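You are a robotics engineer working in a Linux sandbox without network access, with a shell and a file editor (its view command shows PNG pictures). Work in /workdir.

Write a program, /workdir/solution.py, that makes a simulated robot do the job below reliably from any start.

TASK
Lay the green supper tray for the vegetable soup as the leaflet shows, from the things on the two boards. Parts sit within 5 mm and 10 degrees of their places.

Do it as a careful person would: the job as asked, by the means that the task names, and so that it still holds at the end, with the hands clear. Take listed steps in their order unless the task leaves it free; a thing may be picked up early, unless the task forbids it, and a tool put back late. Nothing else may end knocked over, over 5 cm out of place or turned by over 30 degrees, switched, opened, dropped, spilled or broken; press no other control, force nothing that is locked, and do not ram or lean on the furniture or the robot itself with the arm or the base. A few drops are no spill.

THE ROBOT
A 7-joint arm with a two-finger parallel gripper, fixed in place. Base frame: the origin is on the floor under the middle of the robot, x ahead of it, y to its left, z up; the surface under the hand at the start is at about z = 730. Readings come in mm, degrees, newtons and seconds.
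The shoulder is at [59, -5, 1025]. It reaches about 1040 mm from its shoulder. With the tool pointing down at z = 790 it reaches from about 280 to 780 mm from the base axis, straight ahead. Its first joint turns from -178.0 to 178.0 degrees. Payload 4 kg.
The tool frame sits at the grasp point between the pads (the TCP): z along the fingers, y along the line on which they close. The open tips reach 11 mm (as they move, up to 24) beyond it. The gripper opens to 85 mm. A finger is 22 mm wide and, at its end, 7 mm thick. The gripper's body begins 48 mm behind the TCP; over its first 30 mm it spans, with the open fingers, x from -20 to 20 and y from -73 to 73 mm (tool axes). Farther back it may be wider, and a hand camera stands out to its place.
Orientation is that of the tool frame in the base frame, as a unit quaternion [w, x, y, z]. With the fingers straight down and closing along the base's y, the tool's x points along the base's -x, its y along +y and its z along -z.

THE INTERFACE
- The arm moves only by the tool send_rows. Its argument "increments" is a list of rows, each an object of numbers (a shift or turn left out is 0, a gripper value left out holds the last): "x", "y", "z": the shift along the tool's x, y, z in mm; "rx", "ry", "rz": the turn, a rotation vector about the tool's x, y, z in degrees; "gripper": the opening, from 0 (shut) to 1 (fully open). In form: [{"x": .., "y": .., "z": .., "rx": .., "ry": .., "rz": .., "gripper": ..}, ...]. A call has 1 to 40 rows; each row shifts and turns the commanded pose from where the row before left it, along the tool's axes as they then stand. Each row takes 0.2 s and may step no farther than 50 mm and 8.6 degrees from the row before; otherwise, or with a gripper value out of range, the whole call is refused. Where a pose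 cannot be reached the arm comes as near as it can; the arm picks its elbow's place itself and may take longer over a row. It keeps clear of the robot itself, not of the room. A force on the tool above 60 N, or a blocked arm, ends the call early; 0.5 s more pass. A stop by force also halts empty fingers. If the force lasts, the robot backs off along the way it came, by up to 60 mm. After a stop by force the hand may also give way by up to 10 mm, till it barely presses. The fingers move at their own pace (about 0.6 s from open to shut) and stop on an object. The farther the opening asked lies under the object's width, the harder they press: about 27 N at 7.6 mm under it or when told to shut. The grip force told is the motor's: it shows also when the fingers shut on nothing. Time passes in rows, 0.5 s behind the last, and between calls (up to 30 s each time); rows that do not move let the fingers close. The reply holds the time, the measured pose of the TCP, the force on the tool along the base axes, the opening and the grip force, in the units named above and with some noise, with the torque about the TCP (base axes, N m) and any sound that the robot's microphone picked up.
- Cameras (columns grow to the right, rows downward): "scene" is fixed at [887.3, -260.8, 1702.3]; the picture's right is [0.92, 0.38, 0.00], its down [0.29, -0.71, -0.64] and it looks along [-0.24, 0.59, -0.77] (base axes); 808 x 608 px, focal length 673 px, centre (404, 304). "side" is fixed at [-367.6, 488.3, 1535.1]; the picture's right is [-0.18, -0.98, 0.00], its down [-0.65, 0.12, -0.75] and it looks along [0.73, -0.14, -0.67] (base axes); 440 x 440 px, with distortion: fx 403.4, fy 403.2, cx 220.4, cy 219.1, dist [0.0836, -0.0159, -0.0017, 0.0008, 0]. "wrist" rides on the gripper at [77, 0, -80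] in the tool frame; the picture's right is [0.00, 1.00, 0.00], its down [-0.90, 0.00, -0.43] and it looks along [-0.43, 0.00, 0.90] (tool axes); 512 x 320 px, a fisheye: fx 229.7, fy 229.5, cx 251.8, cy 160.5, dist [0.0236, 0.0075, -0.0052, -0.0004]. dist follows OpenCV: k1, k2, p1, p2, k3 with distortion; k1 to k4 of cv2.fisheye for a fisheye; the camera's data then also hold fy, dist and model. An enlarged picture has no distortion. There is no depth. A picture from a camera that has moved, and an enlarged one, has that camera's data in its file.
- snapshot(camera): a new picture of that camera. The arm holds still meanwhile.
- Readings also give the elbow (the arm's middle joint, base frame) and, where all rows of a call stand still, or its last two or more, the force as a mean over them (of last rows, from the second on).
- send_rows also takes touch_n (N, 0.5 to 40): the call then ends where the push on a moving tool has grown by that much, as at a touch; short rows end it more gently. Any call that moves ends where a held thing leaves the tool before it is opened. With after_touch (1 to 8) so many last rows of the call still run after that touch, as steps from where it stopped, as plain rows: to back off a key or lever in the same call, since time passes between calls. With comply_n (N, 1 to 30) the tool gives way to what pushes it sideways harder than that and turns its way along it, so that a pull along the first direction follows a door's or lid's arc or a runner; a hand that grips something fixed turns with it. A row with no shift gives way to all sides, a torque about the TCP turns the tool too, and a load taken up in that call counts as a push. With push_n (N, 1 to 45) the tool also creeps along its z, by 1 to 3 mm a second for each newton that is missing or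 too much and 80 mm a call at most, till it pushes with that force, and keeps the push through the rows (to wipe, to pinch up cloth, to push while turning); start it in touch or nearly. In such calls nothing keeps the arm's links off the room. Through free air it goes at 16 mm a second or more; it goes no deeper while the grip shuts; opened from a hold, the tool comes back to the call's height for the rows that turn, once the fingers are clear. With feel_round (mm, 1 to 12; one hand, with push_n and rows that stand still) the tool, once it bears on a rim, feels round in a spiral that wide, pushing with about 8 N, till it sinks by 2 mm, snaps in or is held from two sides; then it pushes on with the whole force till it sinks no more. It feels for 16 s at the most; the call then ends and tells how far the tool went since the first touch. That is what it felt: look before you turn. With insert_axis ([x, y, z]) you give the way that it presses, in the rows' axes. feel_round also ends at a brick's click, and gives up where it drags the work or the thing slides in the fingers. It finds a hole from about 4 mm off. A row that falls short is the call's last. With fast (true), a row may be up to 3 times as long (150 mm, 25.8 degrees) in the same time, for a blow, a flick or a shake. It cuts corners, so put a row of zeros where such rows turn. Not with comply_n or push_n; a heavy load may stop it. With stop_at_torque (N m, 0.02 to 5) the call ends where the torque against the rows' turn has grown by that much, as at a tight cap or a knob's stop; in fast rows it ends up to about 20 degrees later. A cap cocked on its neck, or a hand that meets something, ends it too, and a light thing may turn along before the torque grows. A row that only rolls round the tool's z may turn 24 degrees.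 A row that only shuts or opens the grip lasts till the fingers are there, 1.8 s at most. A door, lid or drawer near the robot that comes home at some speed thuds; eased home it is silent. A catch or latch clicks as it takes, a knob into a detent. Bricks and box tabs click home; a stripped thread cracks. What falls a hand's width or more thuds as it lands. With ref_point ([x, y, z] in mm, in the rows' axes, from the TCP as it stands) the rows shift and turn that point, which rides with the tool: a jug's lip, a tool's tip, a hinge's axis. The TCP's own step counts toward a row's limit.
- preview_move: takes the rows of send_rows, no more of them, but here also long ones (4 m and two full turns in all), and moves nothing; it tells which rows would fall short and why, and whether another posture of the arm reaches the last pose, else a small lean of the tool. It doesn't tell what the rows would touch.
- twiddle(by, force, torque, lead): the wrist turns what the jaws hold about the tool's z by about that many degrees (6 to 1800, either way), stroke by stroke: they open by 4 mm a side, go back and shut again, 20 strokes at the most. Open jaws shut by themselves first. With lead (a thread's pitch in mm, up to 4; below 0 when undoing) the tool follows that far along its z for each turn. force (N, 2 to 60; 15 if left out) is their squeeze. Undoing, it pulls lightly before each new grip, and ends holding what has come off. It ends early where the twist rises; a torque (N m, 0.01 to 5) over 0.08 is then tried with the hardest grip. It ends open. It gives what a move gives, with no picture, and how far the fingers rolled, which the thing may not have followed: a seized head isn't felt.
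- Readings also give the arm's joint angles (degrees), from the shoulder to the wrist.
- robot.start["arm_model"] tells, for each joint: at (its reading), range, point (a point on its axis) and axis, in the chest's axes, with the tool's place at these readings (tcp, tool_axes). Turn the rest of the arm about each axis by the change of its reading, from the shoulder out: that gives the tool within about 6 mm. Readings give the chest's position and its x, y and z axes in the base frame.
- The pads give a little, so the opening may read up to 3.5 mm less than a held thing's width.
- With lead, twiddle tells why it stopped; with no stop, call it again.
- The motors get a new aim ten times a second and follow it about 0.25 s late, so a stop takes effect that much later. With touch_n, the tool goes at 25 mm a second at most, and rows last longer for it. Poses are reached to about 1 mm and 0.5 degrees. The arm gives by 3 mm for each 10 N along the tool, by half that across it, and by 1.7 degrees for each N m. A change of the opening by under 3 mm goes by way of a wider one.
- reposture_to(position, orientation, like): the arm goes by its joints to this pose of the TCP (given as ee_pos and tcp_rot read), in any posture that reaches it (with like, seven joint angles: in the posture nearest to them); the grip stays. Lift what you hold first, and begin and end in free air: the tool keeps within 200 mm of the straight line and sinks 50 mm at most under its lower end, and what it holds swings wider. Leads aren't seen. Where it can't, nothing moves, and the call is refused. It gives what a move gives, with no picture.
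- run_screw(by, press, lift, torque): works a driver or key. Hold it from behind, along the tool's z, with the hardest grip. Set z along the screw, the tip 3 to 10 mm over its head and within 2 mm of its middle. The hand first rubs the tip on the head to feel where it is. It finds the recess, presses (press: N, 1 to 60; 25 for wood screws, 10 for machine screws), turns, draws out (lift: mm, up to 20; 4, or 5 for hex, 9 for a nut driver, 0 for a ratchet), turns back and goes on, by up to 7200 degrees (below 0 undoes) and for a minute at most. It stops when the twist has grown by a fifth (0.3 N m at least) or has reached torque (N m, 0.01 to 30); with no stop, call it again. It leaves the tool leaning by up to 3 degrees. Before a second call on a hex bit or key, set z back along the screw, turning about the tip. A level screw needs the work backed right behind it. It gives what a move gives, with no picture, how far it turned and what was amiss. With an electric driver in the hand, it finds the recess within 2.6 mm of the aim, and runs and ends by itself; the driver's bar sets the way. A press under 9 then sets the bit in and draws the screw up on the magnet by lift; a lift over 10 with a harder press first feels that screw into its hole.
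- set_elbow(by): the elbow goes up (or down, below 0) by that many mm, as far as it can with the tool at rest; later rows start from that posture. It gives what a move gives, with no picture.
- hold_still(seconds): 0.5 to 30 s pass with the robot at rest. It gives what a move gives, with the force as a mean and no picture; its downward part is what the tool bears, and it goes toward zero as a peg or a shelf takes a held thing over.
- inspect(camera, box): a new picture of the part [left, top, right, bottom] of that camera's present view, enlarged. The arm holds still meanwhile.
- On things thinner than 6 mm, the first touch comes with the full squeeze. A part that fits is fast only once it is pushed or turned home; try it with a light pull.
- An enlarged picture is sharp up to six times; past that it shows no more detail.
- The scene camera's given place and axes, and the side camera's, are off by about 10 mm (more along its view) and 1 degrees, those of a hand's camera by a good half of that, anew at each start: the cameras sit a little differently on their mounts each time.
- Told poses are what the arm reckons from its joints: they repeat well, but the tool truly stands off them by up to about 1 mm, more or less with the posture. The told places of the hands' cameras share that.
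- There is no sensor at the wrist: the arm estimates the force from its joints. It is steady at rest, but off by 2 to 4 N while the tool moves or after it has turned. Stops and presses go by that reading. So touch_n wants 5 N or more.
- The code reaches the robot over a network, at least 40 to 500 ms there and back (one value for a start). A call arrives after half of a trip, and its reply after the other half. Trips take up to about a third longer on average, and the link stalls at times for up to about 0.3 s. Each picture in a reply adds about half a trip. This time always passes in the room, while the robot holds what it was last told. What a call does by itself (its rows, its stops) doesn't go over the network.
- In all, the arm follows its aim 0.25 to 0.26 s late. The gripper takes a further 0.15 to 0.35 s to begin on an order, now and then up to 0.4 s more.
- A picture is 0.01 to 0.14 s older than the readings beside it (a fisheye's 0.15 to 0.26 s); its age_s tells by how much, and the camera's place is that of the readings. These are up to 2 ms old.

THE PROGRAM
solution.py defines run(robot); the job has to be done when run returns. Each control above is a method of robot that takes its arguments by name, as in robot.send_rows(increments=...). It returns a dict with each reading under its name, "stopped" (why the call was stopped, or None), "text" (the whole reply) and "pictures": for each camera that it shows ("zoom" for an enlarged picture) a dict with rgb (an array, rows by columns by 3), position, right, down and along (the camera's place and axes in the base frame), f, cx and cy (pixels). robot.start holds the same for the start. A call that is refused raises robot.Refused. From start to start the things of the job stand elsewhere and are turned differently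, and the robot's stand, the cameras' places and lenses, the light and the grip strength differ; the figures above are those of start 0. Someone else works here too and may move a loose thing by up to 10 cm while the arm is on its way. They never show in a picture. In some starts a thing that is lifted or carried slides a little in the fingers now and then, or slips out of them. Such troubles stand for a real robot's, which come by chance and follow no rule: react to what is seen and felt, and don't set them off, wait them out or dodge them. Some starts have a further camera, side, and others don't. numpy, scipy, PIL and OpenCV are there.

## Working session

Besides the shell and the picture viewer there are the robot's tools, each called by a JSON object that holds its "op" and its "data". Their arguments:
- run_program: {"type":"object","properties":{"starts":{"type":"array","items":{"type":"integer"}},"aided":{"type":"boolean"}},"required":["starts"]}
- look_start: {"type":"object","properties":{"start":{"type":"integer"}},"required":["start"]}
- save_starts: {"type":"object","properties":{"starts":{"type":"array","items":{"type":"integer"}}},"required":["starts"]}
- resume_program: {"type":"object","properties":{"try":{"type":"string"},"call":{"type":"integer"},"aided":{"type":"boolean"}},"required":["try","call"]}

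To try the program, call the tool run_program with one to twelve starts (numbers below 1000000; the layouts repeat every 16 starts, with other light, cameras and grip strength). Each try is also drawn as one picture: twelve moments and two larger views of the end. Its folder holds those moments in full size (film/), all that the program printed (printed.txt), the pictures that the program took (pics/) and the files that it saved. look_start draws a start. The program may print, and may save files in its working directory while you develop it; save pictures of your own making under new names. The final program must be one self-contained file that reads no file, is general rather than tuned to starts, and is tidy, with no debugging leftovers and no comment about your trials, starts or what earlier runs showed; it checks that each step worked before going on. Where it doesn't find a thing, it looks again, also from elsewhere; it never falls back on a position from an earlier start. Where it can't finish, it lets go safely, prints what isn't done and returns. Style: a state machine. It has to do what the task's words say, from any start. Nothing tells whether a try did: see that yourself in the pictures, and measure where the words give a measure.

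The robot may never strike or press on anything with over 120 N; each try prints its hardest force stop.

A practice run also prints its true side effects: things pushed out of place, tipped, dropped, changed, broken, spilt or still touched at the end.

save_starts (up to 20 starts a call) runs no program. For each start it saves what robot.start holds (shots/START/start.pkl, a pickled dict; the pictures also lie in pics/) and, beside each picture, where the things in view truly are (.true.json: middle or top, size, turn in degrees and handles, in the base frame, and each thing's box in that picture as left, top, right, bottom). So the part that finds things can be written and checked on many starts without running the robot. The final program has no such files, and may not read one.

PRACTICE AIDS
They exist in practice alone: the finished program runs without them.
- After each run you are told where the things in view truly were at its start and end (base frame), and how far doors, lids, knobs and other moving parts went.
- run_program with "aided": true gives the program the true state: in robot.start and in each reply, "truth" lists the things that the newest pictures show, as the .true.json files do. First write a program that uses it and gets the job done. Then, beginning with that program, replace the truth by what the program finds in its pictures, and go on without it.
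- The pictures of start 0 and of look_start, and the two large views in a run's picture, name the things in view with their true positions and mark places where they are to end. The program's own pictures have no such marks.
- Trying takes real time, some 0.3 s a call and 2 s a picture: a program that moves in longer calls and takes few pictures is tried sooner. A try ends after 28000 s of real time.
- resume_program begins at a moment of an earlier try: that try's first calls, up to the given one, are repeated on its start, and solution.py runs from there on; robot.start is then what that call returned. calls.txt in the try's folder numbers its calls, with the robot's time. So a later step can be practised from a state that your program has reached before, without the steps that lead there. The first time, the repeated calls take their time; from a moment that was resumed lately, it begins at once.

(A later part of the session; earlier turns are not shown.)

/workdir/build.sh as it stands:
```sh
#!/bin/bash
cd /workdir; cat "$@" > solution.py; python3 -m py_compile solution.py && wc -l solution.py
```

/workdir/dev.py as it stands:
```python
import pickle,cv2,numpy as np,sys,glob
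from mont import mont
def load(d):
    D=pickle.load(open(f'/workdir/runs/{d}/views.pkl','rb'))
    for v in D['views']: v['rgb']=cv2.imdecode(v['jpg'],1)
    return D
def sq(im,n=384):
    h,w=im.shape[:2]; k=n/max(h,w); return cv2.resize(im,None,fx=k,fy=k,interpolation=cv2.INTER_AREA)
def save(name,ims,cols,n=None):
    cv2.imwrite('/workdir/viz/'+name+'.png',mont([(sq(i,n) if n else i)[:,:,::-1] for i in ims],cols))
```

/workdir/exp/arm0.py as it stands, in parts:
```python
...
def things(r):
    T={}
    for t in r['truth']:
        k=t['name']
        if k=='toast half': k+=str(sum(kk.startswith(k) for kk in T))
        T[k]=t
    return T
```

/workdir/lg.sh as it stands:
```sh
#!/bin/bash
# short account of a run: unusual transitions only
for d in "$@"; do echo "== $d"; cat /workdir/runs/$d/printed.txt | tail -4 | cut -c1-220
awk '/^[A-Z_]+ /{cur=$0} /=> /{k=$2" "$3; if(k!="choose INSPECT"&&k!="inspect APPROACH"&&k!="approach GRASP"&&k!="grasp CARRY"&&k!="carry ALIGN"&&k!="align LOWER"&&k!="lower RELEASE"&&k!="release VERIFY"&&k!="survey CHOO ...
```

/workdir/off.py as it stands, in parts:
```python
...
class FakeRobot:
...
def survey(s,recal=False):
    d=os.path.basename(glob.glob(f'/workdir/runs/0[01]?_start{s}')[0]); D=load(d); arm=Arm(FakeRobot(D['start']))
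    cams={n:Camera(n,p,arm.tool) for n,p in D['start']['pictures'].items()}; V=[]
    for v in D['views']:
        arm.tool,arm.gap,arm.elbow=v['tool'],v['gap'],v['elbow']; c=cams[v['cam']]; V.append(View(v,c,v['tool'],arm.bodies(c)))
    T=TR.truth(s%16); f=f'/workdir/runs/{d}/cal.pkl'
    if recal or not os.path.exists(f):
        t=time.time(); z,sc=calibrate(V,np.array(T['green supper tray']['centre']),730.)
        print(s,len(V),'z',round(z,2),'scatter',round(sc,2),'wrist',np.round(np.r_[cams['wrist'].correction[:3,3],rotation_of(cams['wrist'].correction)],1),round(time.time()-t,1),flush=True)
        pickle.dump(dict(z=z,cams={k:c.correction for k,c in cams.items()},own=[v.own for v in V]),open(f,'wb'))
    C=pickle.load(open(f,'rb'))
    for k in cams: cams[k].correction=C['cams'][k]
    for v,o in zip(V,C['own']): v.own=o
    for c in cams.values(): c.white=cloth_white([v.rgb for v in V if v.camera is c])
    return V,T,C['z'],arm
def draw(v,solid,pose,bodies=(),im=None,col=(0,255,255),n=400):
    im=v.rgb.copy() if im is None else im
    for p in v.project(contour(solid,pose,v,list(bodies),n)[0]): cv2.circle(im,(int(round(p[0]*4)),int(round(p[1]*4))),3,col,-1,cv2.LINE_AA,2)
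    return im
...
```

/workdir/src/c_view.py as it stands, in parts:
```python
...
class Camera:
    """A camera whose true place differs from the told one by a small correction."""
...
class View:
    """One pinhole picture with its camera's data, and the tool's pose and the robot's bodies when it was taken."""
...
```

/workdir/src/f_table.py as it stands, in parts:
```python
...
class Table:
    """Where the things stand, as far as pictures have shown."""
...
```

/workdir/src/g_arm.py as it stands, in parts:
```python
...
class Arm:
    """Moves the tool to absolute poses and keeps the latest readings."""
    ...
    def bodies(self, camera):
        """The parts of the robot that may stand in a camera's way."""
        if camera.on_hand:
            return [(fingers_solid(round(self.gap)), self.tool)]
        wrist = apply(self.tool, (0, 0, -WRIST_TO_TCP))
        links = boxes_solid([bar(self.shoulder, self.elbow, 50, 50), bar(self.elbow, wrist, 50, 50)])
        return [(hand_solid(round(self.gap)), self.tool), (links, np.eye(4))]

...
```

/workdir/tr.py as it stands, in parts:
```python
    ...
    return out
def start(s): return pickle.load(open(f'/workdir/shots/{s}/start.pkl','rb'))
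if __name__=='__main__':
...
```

View /workdir/runs/013_start0/film.png

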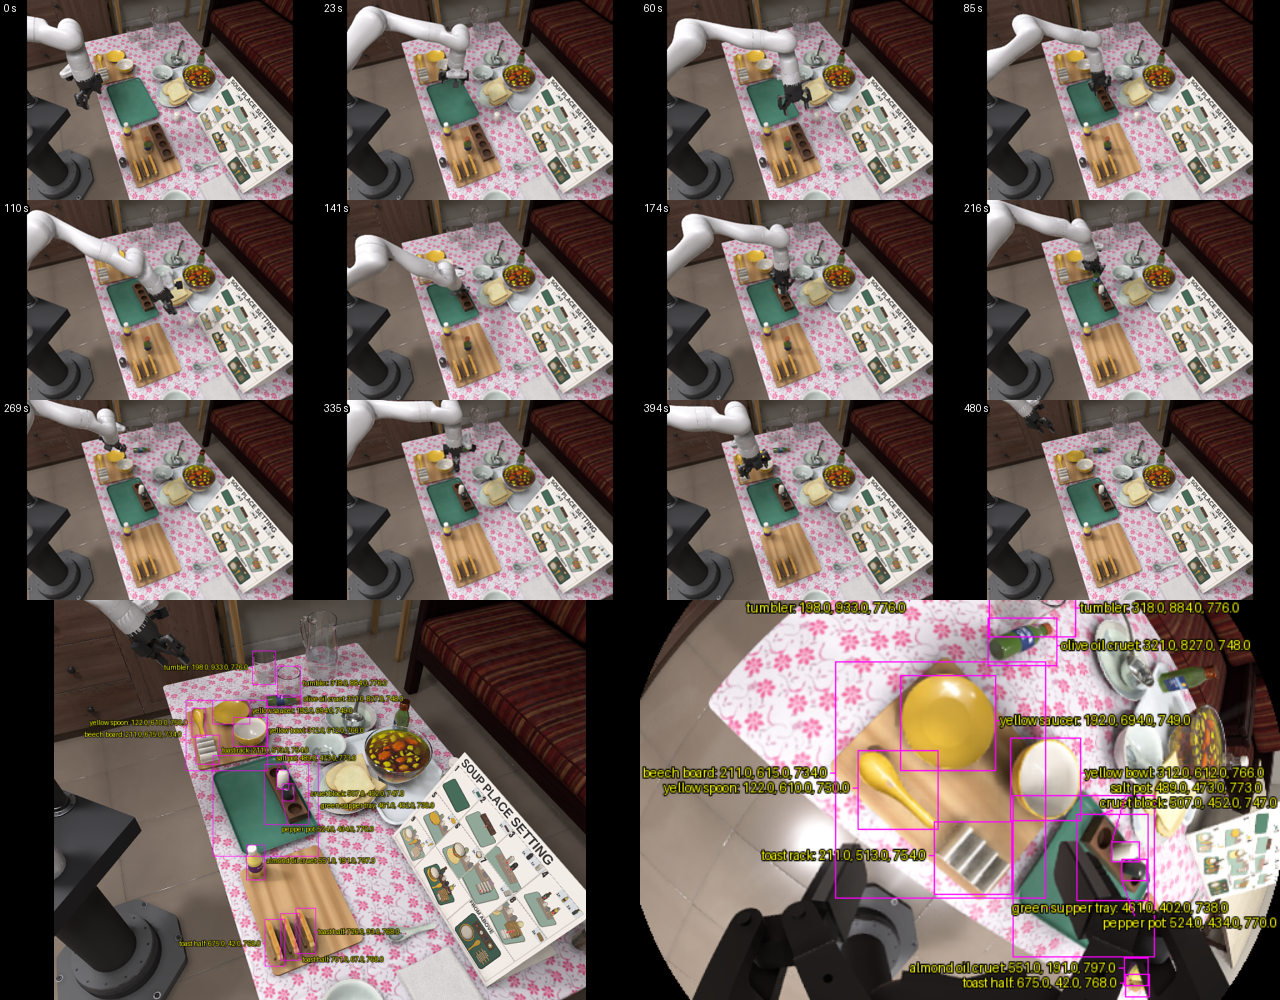

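```bash
cd /workdir && cat > dv.py <<'E'
from off import *
np.set_printoptions(precision=1,suppress=True,linewidth=200)
class Run:
    def __init__(s,d):
        s.d=glob.glob(f'/workdir/runs/{d}')[0]; s.R=[]
        with open(s.d+'/views.pkl','rb') as f:
            while True:
                try: s.R.append(pickle.load(f))
                except EOFError: break
        s.start=pickle.load(open(s.d+'/start.pkl','rb')); s.arm=Arm(FakeRobot(s.start)); s.cams={n:Camera(n,p,s.arm.tool) for n,p in s.start['pictures'].items()}
        for r in s.R: s.cams[r['cam']].correction=r['corr']; s.cams[r['cam']].white=r['white']
    def view(s,n):
        r=dict(s.R[n]); r['rgb']=np.ascontiguousarray(cv2.imdecode(r['jpg'],1)[:,:,::-1]); a=s.arm; a.tool,a.gap,a.elbow=r['tool'],r['gap'],r['elbow']; a.aim=a.tool; c=s.cams[r['cam']]
        v=View(r,c,r['tool'],a.bodies(c)); v.n=n; return v
    def views(s,*n): return [s.view(k) for k in n]
    def table(s,n):
        r=s.R[n]; tb=Table(r['z']); tb.strip=r['strip']
        for t,p,l in zip(tb.things,r['poses'],r['laid']): t.pose,t.laid=p,l
        return tb
    def show(s,ns,cols=4,size=400,which=None,name='t'):
        ims=[]
        for n in ns:
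            v=s.view(n); tb=s.table(n); im=v.rgb.copy(); k=s.R[n]['part']
            for t in [tb.things[i] for i in (which if which is not None else [k] if k else [])]: im=draw(v,t.solid,t.pose,im=im,n=150)
            cv2.putText(im,f"{n} {s.R[n]['state']}",(5,25),0,.8,(255,255,0),2); ims.append(im)
        save(name,ims,cols,size)
E
sed -n 183,218p runs/013_start9/log.txt | cut -c1-170 | grep -E "pepper|pic"; sed -n 500,520p runs/013_start14/log.txt | cut -c1-200; ./lg.sh 013_start7 | cut -c1-150
```

```text
INSPECT pepper pot t124.1
    pic 37 wrist
    pic 38 scene
    pic 39 side
      fit pepper pot 3.0 3 sup 0.45 fill 0.43 seen 3.0 moved [ 0.6 -0.2 -0.5] [ 0.7  0.1 -1.3]
      fit pepper pot 1.5 3 sup 0.44 fill 0.43 seen 3.0 moved [-0.3 -1.  -0.2] [ 0.4 -0.1 -1. ]
      search pepper pot sup 0.44 fill 0.42 seen 3.0 [453.9  83.9  39.3] tilt 0
APPROACH pepper pot t129.2
    pic 40 wrist
      fit pepper pot 3.0 1 sup 0.45 fill 0.63 seen 1.0 moved [-1.4 -1.8 -9.5] [-6.5  4.2  1.4]
INSPECT pepper pot t134.6
    pic 41 wrist
    pic 42 scene
    pic 43 side
      fit pepper pot 3.0 3 sup 0.46 fill 0.44 seen 3.0 moved [-0.   0.7 -0.8] [ 0.8 -0.  -2.1]
      fit pepper pot 1.5 3 sup 0.45 fill 0.43 seen 3.0 moved [-0.3 -0.9 -0.2] [ 0.4 -0.1 -0.9]
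      search pepper pot sup 0.45 fill 0.43 seen 3.0 [453.5  84.   39.3] tilt 0
APPROACH pepper pot t137.2
    pic 44 wrist
      fit pepper pot 3.0 1 sup 0.45 fill 0.63 seen 1.0 moved [ -1.9  -1.4 -12.4] [-5.1  7.1 -0.7]
      fit bowl 1.5 3 sup 0.45 fill 0.86 seen 3.0 moved [-0.  -0.   0.3] [ 0.1  0.1 -0.1]
  => verify CHOOSE cpu 0.5 offset [0.5 0.1] [-0.4  0.1  0.3] laid True TRUE err [ 0.  -0.9 -0.4] yaw 0.0 tilt 0
CHOOSE bowl t331.9
  => choose INSPECT cpu 0.0  
INSPECT saucer t331.9
    f 9 t336.7 z 196 err [ 0.2 -0.1 -0.1] [0.1 0.1 0.3] F [0.3, 0.7, -1.0] gap 85.1 j7 -88.7   
    pic 90 wrist
    pic 91 scene
    pic 92 side
      fit saucer 3.0 3 sup 0.68 fill 0.60 seen 1.0 moved [-0.7 -0.4  1.6] [-0.   0.1 -0.3]
      fit saucer 1.5 3 sup 0.66 fill 0.60 seen 1.0 moved [0.1 0.6 0.4] [-0.   0.1 -0.1]
      fit tray 1.5 3 sup 0.59 fill 0.91 seen 1.4 moved [-1.1 -0.4  0.1] [-0.1 -0.1 -0. ]
      fit cruet block 1.5 3 sup 0.61 fill 0.67 seen 1.4 moved [-0.8 -0.1  0.1] [ 0.1 -0.1 -0. ]
      fit salt pot 1.5 3 sup 0.69 fill 0.80 seen 2.1 moved [-0.8 -0.1  0.1] [ 0.1 -0.1 -0.7]
      fit pepper pot 1.5 3 sup 0.49 fill 0.44 seen 1.9 moved [-0.8 -0.4 -0.1] [-0. -0.  0.]
      fit olive oil cruet 1.5 3 sup 0.52 fill 0.75 seen 2.9 moved [-0.9  0.5 -0.4] [ 0.1  0.  -0.2]
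      fit almond oil cruet 1.5 3 sup 0.59 fill 0.81 seen 1.6 moved [-0.7 -0.3  0.1] [ 0.1  0.  -0.1]
      fit bowl 1.5 3 sup 0.50 fill 0.87 seen 3.0 moved [ 0.2 -0.5  0.1] [ 0.1 -0.  -0.2]
      fit toast rack 1.5 3 sup 0.60 fill 0.82 seen 2.3 moved [ 0.5  0.1 -0.1] [ 0.  -0.1 -0.2]
  => inspect SEARCH cpu 1.3  TRUE err [-0.5 -1.1 -1.7] yaw 0.0 tilt 0
SEARCH saucer t336.7
== 013_start7
Not done, as the toast could not be put in its place: toast, spoon.
real 906 cpu 72 {'survey': 1, 'choose': 17, 'inspect': 28, 'approach': 27, 'grasp': 16, 'carry': 16, 'align': 17, 'lower': 10, 'release': 10, 'verify'
194: APPROACH pepper pot t128.0 => approach INSPECT cpu 0.1  TRUE err [-1.4  2.1 -0.2] yaw 0.0 tilt 0
407: ALIGN saucer t261.5 => align PUT_BACK cpu 0.3 hold change [ 0.2 -2.3  8.9] [-7.  -2.2 -0.4] support TRUE err [ 0.1  1.1 -1.1] yaw 0.4 tilt 0 TRUE
414: PUT_BACK saucer t261.5 => put_back SEARCH cpu 0.0  
469: ALIGN saucer t313.4 => align PUT_BACK cpu 0.3 hold change [-1.3 -2.7  8.2] [-6.8 -0.5  0.2] support TRUE err [-0.   1.6 -1.5] yaw 0.4 tilt 0 TRUE
476: PUT_BACK saucer t313.4 => put_back SEARCH cpu 0.0  
550: VERIFY saucer t376.0 m can: row 30 (row 30: joint 5, 7 at its end (1 is at the shoulder); short by 6.0 mm and 7.0 degrees)
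563: INSPECT bowl t396.8  can: row 13 (row 13: joint 6, 7 at its end (1 is at the shoulder); short by 14.0 mm and 7.0 degrees)
564: INSPECT bowl t396.8 rm can: row 2 (row 2: joint 6, 7 at its end (1 is at the shoulder); short by 15.0 mm and 7.0 degrees)
575: APPROACH bowl t405.7 rm can: row 2 (row 2: joint 6, 7 at its end (1 is at the shoulder); short by 18.0 mm and 7.0 degrees)
576: APPROACH bowl t405.7 rm can: row 2 (row 2: joint 6, 7 at its end (1 is at the shoulder); short by 18.0 mm and 7.0 degrees)
577: APPROACH bowl t405.7 => approach INSPECT cpu 0.0  TRUE err [-0.1  0.5 -0.1] yaw -0.0 tilt 0
579: INSPECT bowl t412.4 rm can: row 6 (row 6: joint 6, 7 at its end (1 is at the shoulder); short by 11.0 mm and 1.0 degrees)
591: APPROACH bowl t419.0 rm can: row 2 (row 2: joint 6, 7 at its end (1 is at the shoulder); short by 31.0 mm and 2.0 degrees)
592: APPROACH bowl t419.0 rm can: row 2 (row 2: joint 6, 7 at its end (1 is at the shoulder); short by 20.0 mm and 1.0 degrees)
593: APPROACH bowl t419.0 => approach INSPECT cpu 0.0  TRUE err [-0.7  0.9  0.1] yaw -0.0 tilt 0
595: INSPECT bowl t425.6 arm can: row 2 (row 2: joint 6, 7 at its end (1 is at the shoulder); short by 4.0 mm and 6.0 degrees)
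596: INSPECT bowl t425.6 arm can: row 2 (row 2: joint 6, 7 at its end (1 is at the shoulder); short by 4.0 mm and 6.0 degrees)
607: APPROACH bowl t431.0 rm can: row 2 (row 2: joint 6, 7 at its end (1 is at the shoulder); short by 18.0 mm and 6.0 degrees)
608: APPROACH bowl t431.0 rm can: row 2 (row 2: joint 6, 7 at its end (1 is at the shoulder); short by 18.0 mm and 6.0 degrees)
609: APPROACH bowl t431.0 => approach INSPECT cpu 0.0  TRUE err [-0.6  0.8  0.1] yaw -0.0 tilt 0
658: VERIFY bowl t469.9 arm can: row 9 (row 9: joint 6, 7 at its end (1 is at the shoulder); short by 6.0 mm and 6.0 degrees)
659: VERIFY bowl t469.9 rm can: row 2 (row 2: joint 6, 7 at its end (1 is at the shoulder); short by 10.0 mm and 6.0 degrees)
674: INSPECT toast rack t475.9 rm can: row 2 (row 2: joint 6, 7 at its end (1 is at the shoulder); short by 34.0 mm and 3.0 degrees)
675: INSPECT toast rack t475.9 rm can: row 2 (row 2: joint 6, 7 at its end (1 is at the shoulder); short by 34.0 mm and 3.0 degrees)
687: APPROACH toast rack t482.3 rm can: row 2 (row 2: joint 6, 7 at its end (1 is at the shoulder); short by 31.0 mm and 3.0 degrees)
688: APPROACH toast rack t482.3 rm can: row 2 (row 2: joint 6, 7 at its end (1 is at the shoulder); short by 29.0 mm and 3.0 degrees)
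689: APPROACH toast rack t482.3 => approach INSPECT cpu 0.0  TRUE err [-0.2 -0.3  0.3] yaw 0.4 tilt 0
738: VERIFY toast rack t526.9  can: row 15 (row 15: joint 6, 7 at its end (1 is at the shoulder); short by 14.0 mm and 6.0 degrees)
739: VERIFY toast rack t526.9 rm can: row 2 (row 2: joint 6, 7 at its end (1 is at the shoulder); short by 14.0 mm and 7.0 degrees)
751: INSPECT toast t534.4 rm can: row 2 (row 2: joint 6, 7 at its end (1 is at the shoulder); short by 12.0 mm and 1.0 degrees)
752: INSPECT toast t534.4 rm can: row 2 (row 2: joint 6, 7 at its end (1 is at the shoulder); short by 29.0 mm and 3.0 degrees)
761: APPROACH toast t540.5 rm can: row 3 (row 3: joint 6, 7 at its end (1 is at the shoulder); short by 30.0 mm and 3.0 degrees)
762: APPROACH toast t540.5 rm can: row 2 (row 2: joint 6, 7 at its end (1 is at the shoulder); short by 12.0 mm and 1.0 degrees)
763: APPROACH toast t540.5 => approach INSPECT cpu 0.0  TRUE err [-0.2  0.1 -0.6] yaw -0.1 tilt 0
824: INSPECT toast t595.3 rm can: row 8 (row 8: joint 6, 7 at its end (1 is at the shoulder); short by 39.0 mm and 3.0 degrees)
825: INSPECT toast t595.3 e arm can: row 2 (row 2: joint 7 at its end (1 is at the shoulder); short by 37.0 mm and 3.0 degrees)
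834: APPROACH toast t603.2 rm can: row 2 (row 2: joint 6, 7 at its end (1 is at the shoulder); short by 25.0 mm and 2.0 degrees)
835: APPROACH toast t603.2 e arm can: row 2 (row 2: joint 7 at its end (1 is at the shoulder); short by 12.0 mm and 1.0 degrees)
836: APPROACH toast t603.2 => approach INSPECT cpu 0.0  TRUE err [-0.7  0.5 -0.7] yaw 0.0 tilt 0
898: INSPECT toast t657.9 arm can: row 10 (row 10: joint 7 at its end (1 is at the shoulder); short by 35.0 mm and 4.0 degrees)
899: INSPECT toast t657.9 e arm can: row 2 (row 2: joint 7 at its end (1 is at the shoulder); short by 37.0 mm and 5.0 degrees)
907: APPROACH toast t666.5 e arm can: row 2 (row 2: joint 7 at its end (1 is at the shoulder); short by 31.0 mm and 2.0 degrees)
908: APPROACH toast t666.5 e arm can: row 2 (row 2: joint 7 at its end (1 is at the shoulder); short by 30.0 mm and 2.0 degrees)
909: APPROACH toast t666.5 => approach INSPECT cpu 0.0  TRUE err [-0.   0.2 -0.7] yaw -0.2 tilt 0
945: ALIGN toast t702.9 => align PUT_BACK cpu 0.8 hold change [-0.3 -0.6  0.4] [-0.6 -0.4  0.1] support TRUE err [-0.9  0.3 -0.8] yaw 0.6 tilt 0 TRUE 
951: PUT_BACK toast t702.9 => put_back SEARCH cpu 0.0  
1010: ALIGN toast t761.0 => align PUT_BACK cpu 0.6 hold change [-1.7 -0.7 -0. ] [-0.1  0.4  0. ] support TRUE err [-1.3  0.4 -0.9] yaw 0.4 tilt 0 TRUE
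1016: PUT_BACK toast t761.0 => put_back SEARCH cpu 0.0  
1041: INSPECT toast t796.0 arm can: row 22 (row 22: joint 7 at its end (1 is at the shoulder); short by 12.0 mm and 6.0 degrees)
1042: INSPECT toast t796.0 e arm can: row 2 (row 2: joint 7 at its end (1 is at the shoulder); short by 13.0 mm and 6.0 degrees)
1050: APPROACH toast t807.2 he arm can: row 7 (row 7: joint 7 at its end (1 is at the shoulder); short by 5.0 mm and 6.0 degrees)
1051: APPROACH toast t807.2 he arm can: row 2 (row 2: joint 7 at its end (1 is at the shoulder); short by 3.0 mm and 3.0 degrees)
1052: APPROACH toast t807.2 => approach INSPECT cpu 0.0  TRUE err [-0.7  1.1 -0.7] yaw 0.1 tilt 0
1054: INSPECT toast t815.1 he arm can: row 2 (row 2: joint 7 at its end (1 is at the shoulder); short by 8.0 mm and 5.0 degrees)
1055: INSPECT toast t815.1 he arm can: row 2 (row 2: joint 7 at its end (1 is at the shoulder); short by 8.0 mm and 5.0 degrees)
1063: APPROACH toast t821.0 e arm can: row 2 (row 2: joint 7 at its end (1 is at the shoulder); short by 14.0 mm and 5.0 degrees)
1064: APPROACH toast t821.0 he arm can: row 2 (row 2: joint 7 at its end (1 is at the shoulder); short by 7.0 mm and 5.0 degrees)
1065: APPROACH toast t821.0 => approach INSPECT cpu 0.0  TRUE err [-0.3  0.9 -0.5] yaw 0.1 tilt 0
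1101: ALIGN toast t857.8 => align PUT_BACK cpu 0.9 hold change [-0.2 -0.5  0.2] [-0.7 -0.   0.1] support TRUE err [-1.   0.4 -0.7] yaw 0.5 tilt 0 TRUE
1107: PUT_BACK toast t857.8 => put_back SEARCH cpu 0.0  
1109: SEARCH toast t872.2 m can: row 27 (row 27: joint 6, 7 at its end (1 is at the shoulder); short by 7.0 mm and 5.0 degrees)
1110: SEARCH toast t872.2 arm can: row 2 (row 2: joint 6, 7 at its end (1 is at the shoulder); short by 8.0 mm and 6.0 degrees)
1167: ALIGN toast t919.0 => align PUT_BACK cpu 0.5 hold change [-0.8 -0.6  0.2] [-0.   0.1 -0.3] support TRUE err [-0.9 -0.1 -0.6] yaw 0.4 tilt 0 TRUE
1173: PUT_BACK toast t919.0 => put_back SEARCH cpu 0.0  
1175: SEARCH toast t932.4  can: row 25 (row 25: joint 6, 7 at its end (1 is at the shoulder); short by 10.0 mm and 7.0 degrees)
1176: SEARCH toast t932.4 arm can: row 2 (row 2: joint 6, 7 at its end (1 is at the shoulder); short by 9.0 mm and 6.0 degrees)
1199: INSPECT toast t950.6 arm can: row 18 (row 18: joint 7 at its end (1 is at the shoulder); short by 10.0 mm and 6.0 degrees)
1200: INSPECT toast t950.6 e arm can: row 2 (row 2: joint 7 at its end (1 is at the shoulder); short by 12.0 mm and 7.0 degrees)
1209: APPROACH toast t960.9 e arm can: row 2 (row 2: joint 7 at its end (1 is at the shoulder); short by 12.0 mm and 1.0 degrees)
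1210: APPROACH toast t960.9 e arm can: row 2 (row 2: joint 7 at its end (1 is at the shoulder); short by 24.0 mm and 2.0 degrees)
1211: APPROACH toast t960.9 => approach INSPECT cpu 0.0  TRUE err [ 0.5  1.1 -0.7] yaw -0.1 tilt 0
1213: INSPECT toast t968.0 => inspect GIVE_UP cpu 0.0  TRUE err [ 0.5  1.1 -0.7] yaw -0.1 tilt 0
1215: GIVE_UP toast t968.0 e arm can: row 1 (row 1: joint 7 at its end (1 is at the shoulder); short by 11.0 mm and 0.0 degrees)
1216: GIVE_UP toast t968.0 => give_up END cpu 0.0  
```

```bash
cd /workdir && sed -n '395,416p;535,552p;936,945p' runs/013_start7/log.txt | cut -c1-190; python3 - <<'E'
from dv import *
R=Run('013_start7'); last=None
print([ (i,r['state']) for i,r in enumerate(R.R) if r['state']=='align' and r['cam']=='wrist'])
E
grep -n "joint angles" -r runs/013_start7/calls.txt | head -2; head -3 runs/013_start7/calls.txt | cut -c1-300; grep -B3 -A3 -E "(verify CHOOSE.*)" runs/013_start14/log.txt | tail -12 | cut -c1-170;  grep -E "fit saucer|fit tray" runs/013_start14/log.txt | tail -12 | cut -c1-120
```

```text
    f 2 t255.8 z 60 err [-0.4  0.2  0.2] [-0.2  0.  -0.1] F [-1.3, -0.4, -0.8] gap 4.0 j7 35.5   
    f 20 t260.6 z 64 err [-0.2 -0.4  0.7] [-0.2  0.2  0.1] F [-0.8, -1.0, -0.7] gap 4.0 j7 56.6   
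    f 1 t261.5 z 46 err [-0.1  0.7  1.1] [-0.1  0.2 -0.1] F [0.1, -1.1, 0.5] gap 4.0 j7 57.6   
  => carry ALIGN cpu 0.0  
ALIGN saucer t261.5
    pic 76 wrist
      fit saucer 2.5 1 sup 0.30 fill 0.39 seen 0.8 moved [ 2.4  3.9 -1.4] [-1.   0.9  0.2]
      fit saucer 7.0 1 sup 0.38 fill 0.65 seen 0.8 moved [ -5.2   3.  -12.4] [-6.3 -3.2  1.9]
      fit saucer 7.0 1 sup 0.40 fill 0.65 seen 0.8 moved [ 14.6  13.8 -12.3] [  3.6 -18.  -17.8]
      fit saucer 7.0 1 sup 0.28 fill 0.41 seen 0.9 moved [-14.6   0.6  -7.4] [-7.7 10.2 14.2]
      fit tray 3.0 1 sup 0.00 fill 0.00 seen 0.0 moved [0. 0. 0.] [-0.  0. -0.]
      search tray sup 0.14 fill 0.52 seen 0.4 [-100.7  -60.7    4.3] tilt 12
  => align PUT_BACK cpu 0.3 hold change [ 0.2 -2.3  8.9] [-7.  -2.2 -0.4] support TRUE err [ 0.1  1.1 -1.1] yaw 0.4 tilt 0 TRUE err [-5.9  5.  -4.8] yaw 0.0 tilt 9
PUT_BACK saucer t261.5
    f 19 t267.5 z 144 err [ 0.7  0.1 -0.5] [-0.1 -0.3 -0.1] F [-0.5, 0.0, -0.7] gap 4.0 j7 22.9   
    f 4 t269.1 z 60 err [ 0. -1.  0.] [-0.1  0.   0.1] F [0.1, -1.0, -1.2] gap 4.0 j7 36.6   
    f 7 t271.2 z 50 err [ 0.8 -0.1  9.8] [0.9 0.1 0.2] F [-0.8, 0.3, 2.6] gap 4.5 j7 39.8 {'touch_n': 6} stopped in row 7: the force on the tool changed by as much as was aske 
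    f 2 t273.0 z 49 err [-1.1 -0.5 -1.1] [-0.7 -0.1  0.1] F [0.2, 0.1, 0.5] gap 12.0 j7 38.7   
    f 4 t274.5 z 73 err [-0.7  0.1 -0.8] [-0.5 -0.1  0.1] F [-0.2, 0.5, 0.5] gap 12.0 j7 37.0   
  => put_back SEARCH cpu 0.0  
SEARCH saucer t274.5
    f 15 t279.0 z 247 err [-1.4  3.   3.9] [-0.1 -0.6 -0.2] F [-1.3, 0.0, -1.7] gap 85.2 j7 71.5   
    pic 99 scene
      fit saucer 2.5 2 sup 0.56 fill 0.83 seen 1.4 moved [ 0.3 -0.6 -0.1] [-0.5 -0.1  0.2]
      fit saucer 7.0 2 sup 0.56 fill 0.83 seen 1.4 moved [ 0.4 -0.8 -0. ] [-0.6 -0.1  0.6]
      fit tray 3.0 2 sup 0.52 fill 0.76 seen 0.6 moved [-1.5 -0.6 -0.8] [ 0.5 -0.3  0.1]
      fit tray 1.5 2 sup 0.50 fill 0.78 seen 0.6 moved [0.6 0.7 0.1] [-0.   0.  -0.1]
    f 1 t370.8 z 44 err [-0.4 -0.2  0.1] [0.3 0.1 0.2] F [1.0, -1.2, 0.3] gap 4.0 j7 58.0   
  => align LOWER cpu 0.2 hold change [ 1.8  1.3 -0.4] [ 8.  -1.7  0.1] support TRUE err [ 0.4  2.3 -0.5] yaw 0.4 tilt 0 TRUE err [-1.9  1.2 -0.1] yaw -0.0 tilt 1
LOWER saucer t370.8
    f 7 t373.0 z 29 err [-0.1  0.3  5.6] [-0.4 -0.1 -0.4] F [1.2, -2.1, 1.5] gap 4.0 j7 59.5 {'touch_n': 6} stopped in row 7: the force on the tool changed by as much as was aske 
  => lower RELEASE cpu 0.0  
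RELEASE saucer t373.0
    f 2 t374.5 z 29 err [0. 0. 0.] [ 0.5  0.  -0.1] F [1.4, -1.1, 0.8] gap 10.0 j7 59.5   
    f 4 t376.0 z 47 err [ 0.2 -0.2  0.5] [ 0.4  0.  -0. ] F [0.9, 0.4, -0.8] gap 10.0 j7 58.2   
  => release VERIFY cpu 0.0  
VERIFY saucer t376.0
    f 37 t382.8 z 189 err [ -5.9  -0.6 -45.6] [-21.5  -9.2  53.7] F [3.1, -6.1, 3.8] gap 84.8 j7 175.7   out of reach, approached as far as the arm can: row 30 (row 30: joint 5, 7 at its end
    f 45 t393.3 z 234 err [ 0.1 -0.5 -0.4] [-0.  -0.2  0.1] F [-0.7, 3.7, -1.3] gap 84.8 j7 -71.7   
    pic 100 wrist
ALIGN toast t702.9
    pic 167 wrist
    pic 168 scene
    pic 169 side
      fit toast 2.5 3 sup 0.53 fill 0.56 seen 2.7 moved [ 0.4 -0.6 -0.3] [ 0.1 -0.7  0. ]
      fit toast 7.0 3 sup 0.53 fill 0.56 seen 2.7 moved [ 0.5 -0.6 -0.3] [ 0.2 -0.8  0.1]
      fit toast rack 3.0 3 sup 0.37 fill 0.33 seen 1.3 moved [-0.3 -0.1  0.2] [-0.4  0.5  0.2]
      fit toast rack 1.5 3 sup 0.37 fill 0.32 seen 1.3 moved [0.  0.3 0.1] [-0.   0.1 -0.2]
      search toast rack sup 0.20 fill 0.64 seen 1.3 [  52.9 -176.4   15.2] tilt 0
  => align PUT_BACK cpu 0.8 hold change [-0.3 -0.6  0.4] [-0.6 -0.4  0.1] support TRUE err [-0.9  0.3 -0.8] yaw 0.6 tilt 0 TRUE err [-0.5  0.6 -1.5] yaw -0.3 tilt 0
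[(22, 'align'), (32, 'align'), (46, 'align'), (56, 'align'), (66, 'align'), (76, 'align'), (86, 'align'), (96, 'align'), (98, 'align'), (116, 'align'), (129, 'align'), (141, 'align'), (154, 'align'), (167, 'align'), (179, 'align'), (197, 'align'), (209, 'align')]
1 0.2 s inspect
2 0.6 s inspect
3 0.9 s inspect
  => verify CHOOSE cpu 0.4 offset [3.  0.4] [ 2.6 -1.   0.6] laid True TRUE err [-0.1 -0.8 -1.5] yaw 0.0 tilt 0
CHOOSE saucer t298.0
  => choose INSPECT cpu 0.0  
INSPECT bowl t298.0
--
      fit saucer 1.5 3 sup 0.62 fill 0.65 seen 0.9 moved [-0.1  0.1  0.3] [ 0.   0.1 -0. ]
      fit bowl 3.0 3 sup 0.45 fill 0.86 seen 3.0 moved [ 0.3 -0.8  1. ] [ 0.1  0.  -0. ]
      fit bowl 1.5 3 sup 0.45 fill 0.86 seen 3.0 moved [-0.  -0.   0.3] [ 0.1  0.1 -0.1]
  => verify CHOOSE cpu 0.5 offset [0.5 0.1] [-0.4  0.1  0.3] laid True TRUE err [ 0.  -0.9 -0.4] yaw 0.0 tilt 0
CHOOSE bowl t331.9
  => choose INSPECT cpu 0.0  
INSPECT saucer t331.9
      fit saucer 3.0 3 sup 0.69 fill 0.88 seen 3.0 moved [ 0.  -0.1  0.1] [ 0.  -0.   0.2]
      fit saucer 1.5 3 sup 0.68 fill 0.89 seen 3.0 moved [-0.3  0.2  0.6] [0.6 0.3 0. ]
      fit saucer 1.5 3 sup 0.68 fill 0.84 seen 2.2 moved [-0.5  0.4  0. ] [-0.  0. -0.]
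      fit saucer 3.0 3 sup 0.76 fill 0.62 seen 1.1 moved [-0.5  0.3  0.3] [-0.7 -0.1 -0.1]
      fit saucer 1.5 3 sup 0.76 fill 0.63 seen 1.1 moved [-0.1  0.1  0.2] [-0.1  0.1 -0.1]
      fit tray 3.0 3 sup 0.50 fill 0.89 seen 1.8 moved [ 0.1 -0.3 -0.2] [ 0.2 -0.1 -0. ]
      fit tray 1.5 3 sup 0.49 fill 0.88 seen 1.8 moved [-0.   0.  -0.2] [ 0.3  0.  -0. ]
      fit saucer 3.0 3 sup 0.62 fill 0.66 seen 0.9 moved [ 0.9 -0.8  1.5] [0.4 0.2 0.3]
      fit saucer 1.5 3 sup 0.62 fill 0.65 seen 0.9 moved [-0.1  0.1  0.3] [ 0.   0.1 -0. ]
      fit saucer 3.0 3 sup 0.68 fill 0.60 seen 1.0 moved [-0.7 -0.4  1.6] [-0.   0.1 -0.3]
      fit saucer 1.5 3 sup 0.66 fill 0.60 seen 1.0 moved [0.1 0.6 0.4] [-0.   0.1 -0.1]
      fit tray 1.5 3 sup 0.59 fill 0.91 seen 1.4 moved [-1.1 -0.4  0.1] [-0.1 -0.1 -0. ]
```

View /workdir/runs/013_start7/film.png

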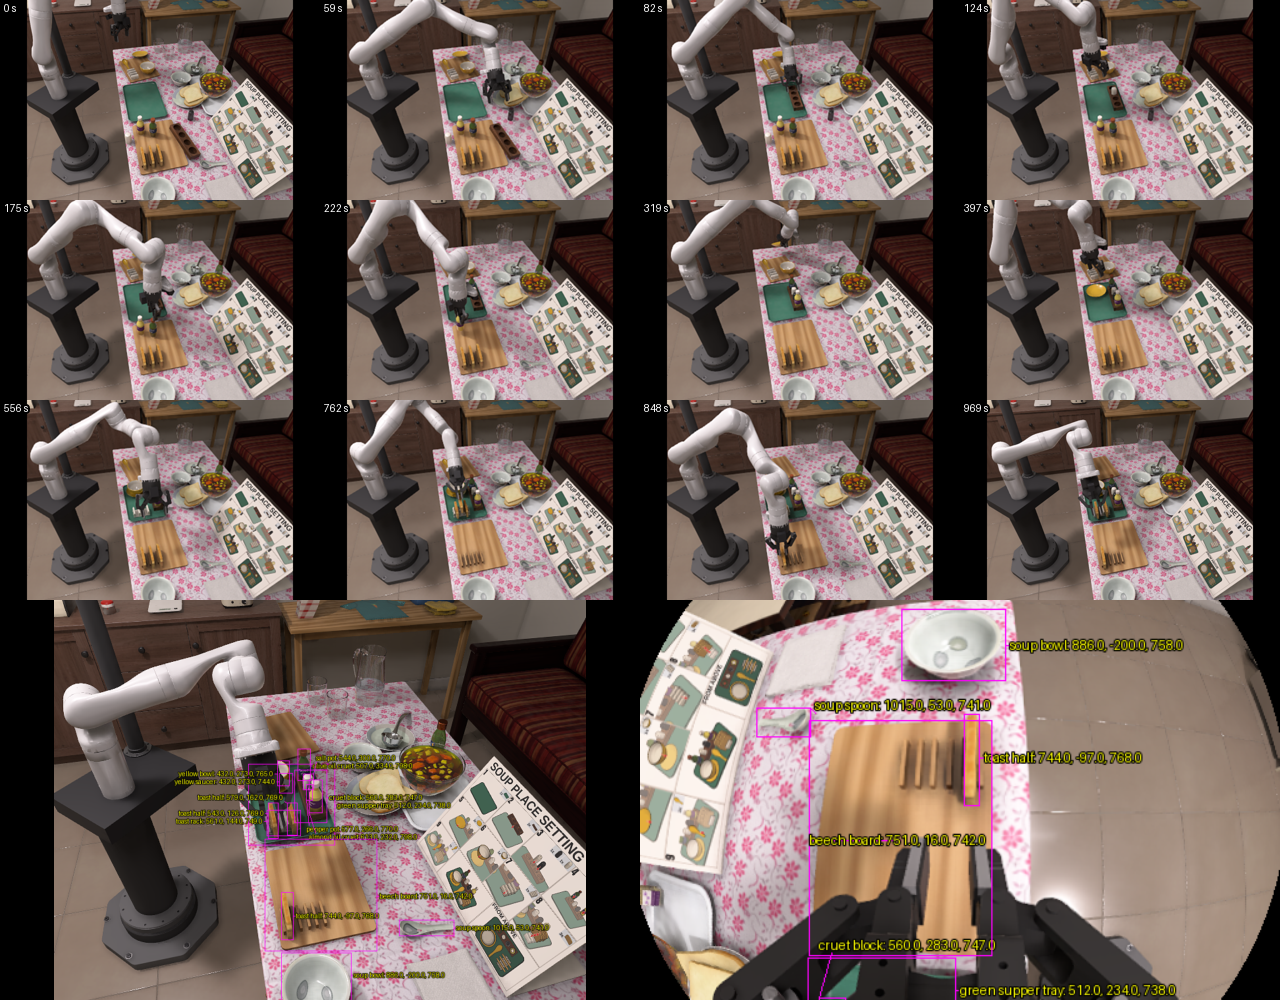

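```bash
cd /workdir; ls; ls runs | tail -20; wc -l src/*; cat b.sh lg.sh
```

```text
__pycache__
b.sh
build.sh
cal_test.py
col1.py
det1.py
det2.py
det3.py
det4.py
dev.py
dv.py
exp
hand_meas.py
lg.sh
mont.py
off.py
pics
plan.py
plan1.py
runs
sf1.py
sf2.py
sf3.py
shapefit.py
shots
solution.py
src
start0
sub.py
tr.py
viz
009_start17
010_start18
010_start19
010_start20
010_start21
010_start22
010_start23
010_start24
010_start25
010_start26
010_start27
010_start28
010_start29
011_start30
011_start31
012_start4
013_start0
013_start14
013_start7
013_start9
   95 src/a_base.py
  145 src/b_shape.py
  229 src/c_view.py
  199 src/d_fit.py
  165 src/e_models.py
  184 src/f_table.py
  108 src/g_arm.py
   54 src/h_eyes.py
   82 src/i_plan.py
  317 src/j_job.py
 1578 total
#!/bin/bash
cd /workdir; ./build.sh src/[a-j]_*.py "$@"
#!/bin/bash
# short account of a run: unusual transitions only
for d in "$@"; do echo "== $d"; cat /workdir/runs/$d/printed.txt | tail -4 | cut -c1-220
awk '/^[A-Z_]+ /{cur=$0} /=> /{k=$2" "$3; if(k!="choose INSPECT"&&k!="inspect APPROACH"&&k!="approach GRASP"&&k!="grasp CARRY"&&k!="carry ALIGN"&&k!="align LOWER"&&k!="lower RELEASE"&&k!="release VERIFY"&&k!="survey CHOOSE"&&k!="choose REVIEW"&&k!="search CHOOSE"&&!(k=="verify CHOOSE"&&$0~/laid True/)&&!(k=="align ALIGN"&&cur~/saucer/)) print NR": "cur" "substr($0,3,150)} /stopped/&&!/changed by as much/{print NR": "cur" STOP "substr($0,index($0,"stopped"),60)} /out of reach|thud|sound/{print NR": "cur" "substr($0,length($0)-100)}' /workdir/runs/$d/log.txt; done
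```

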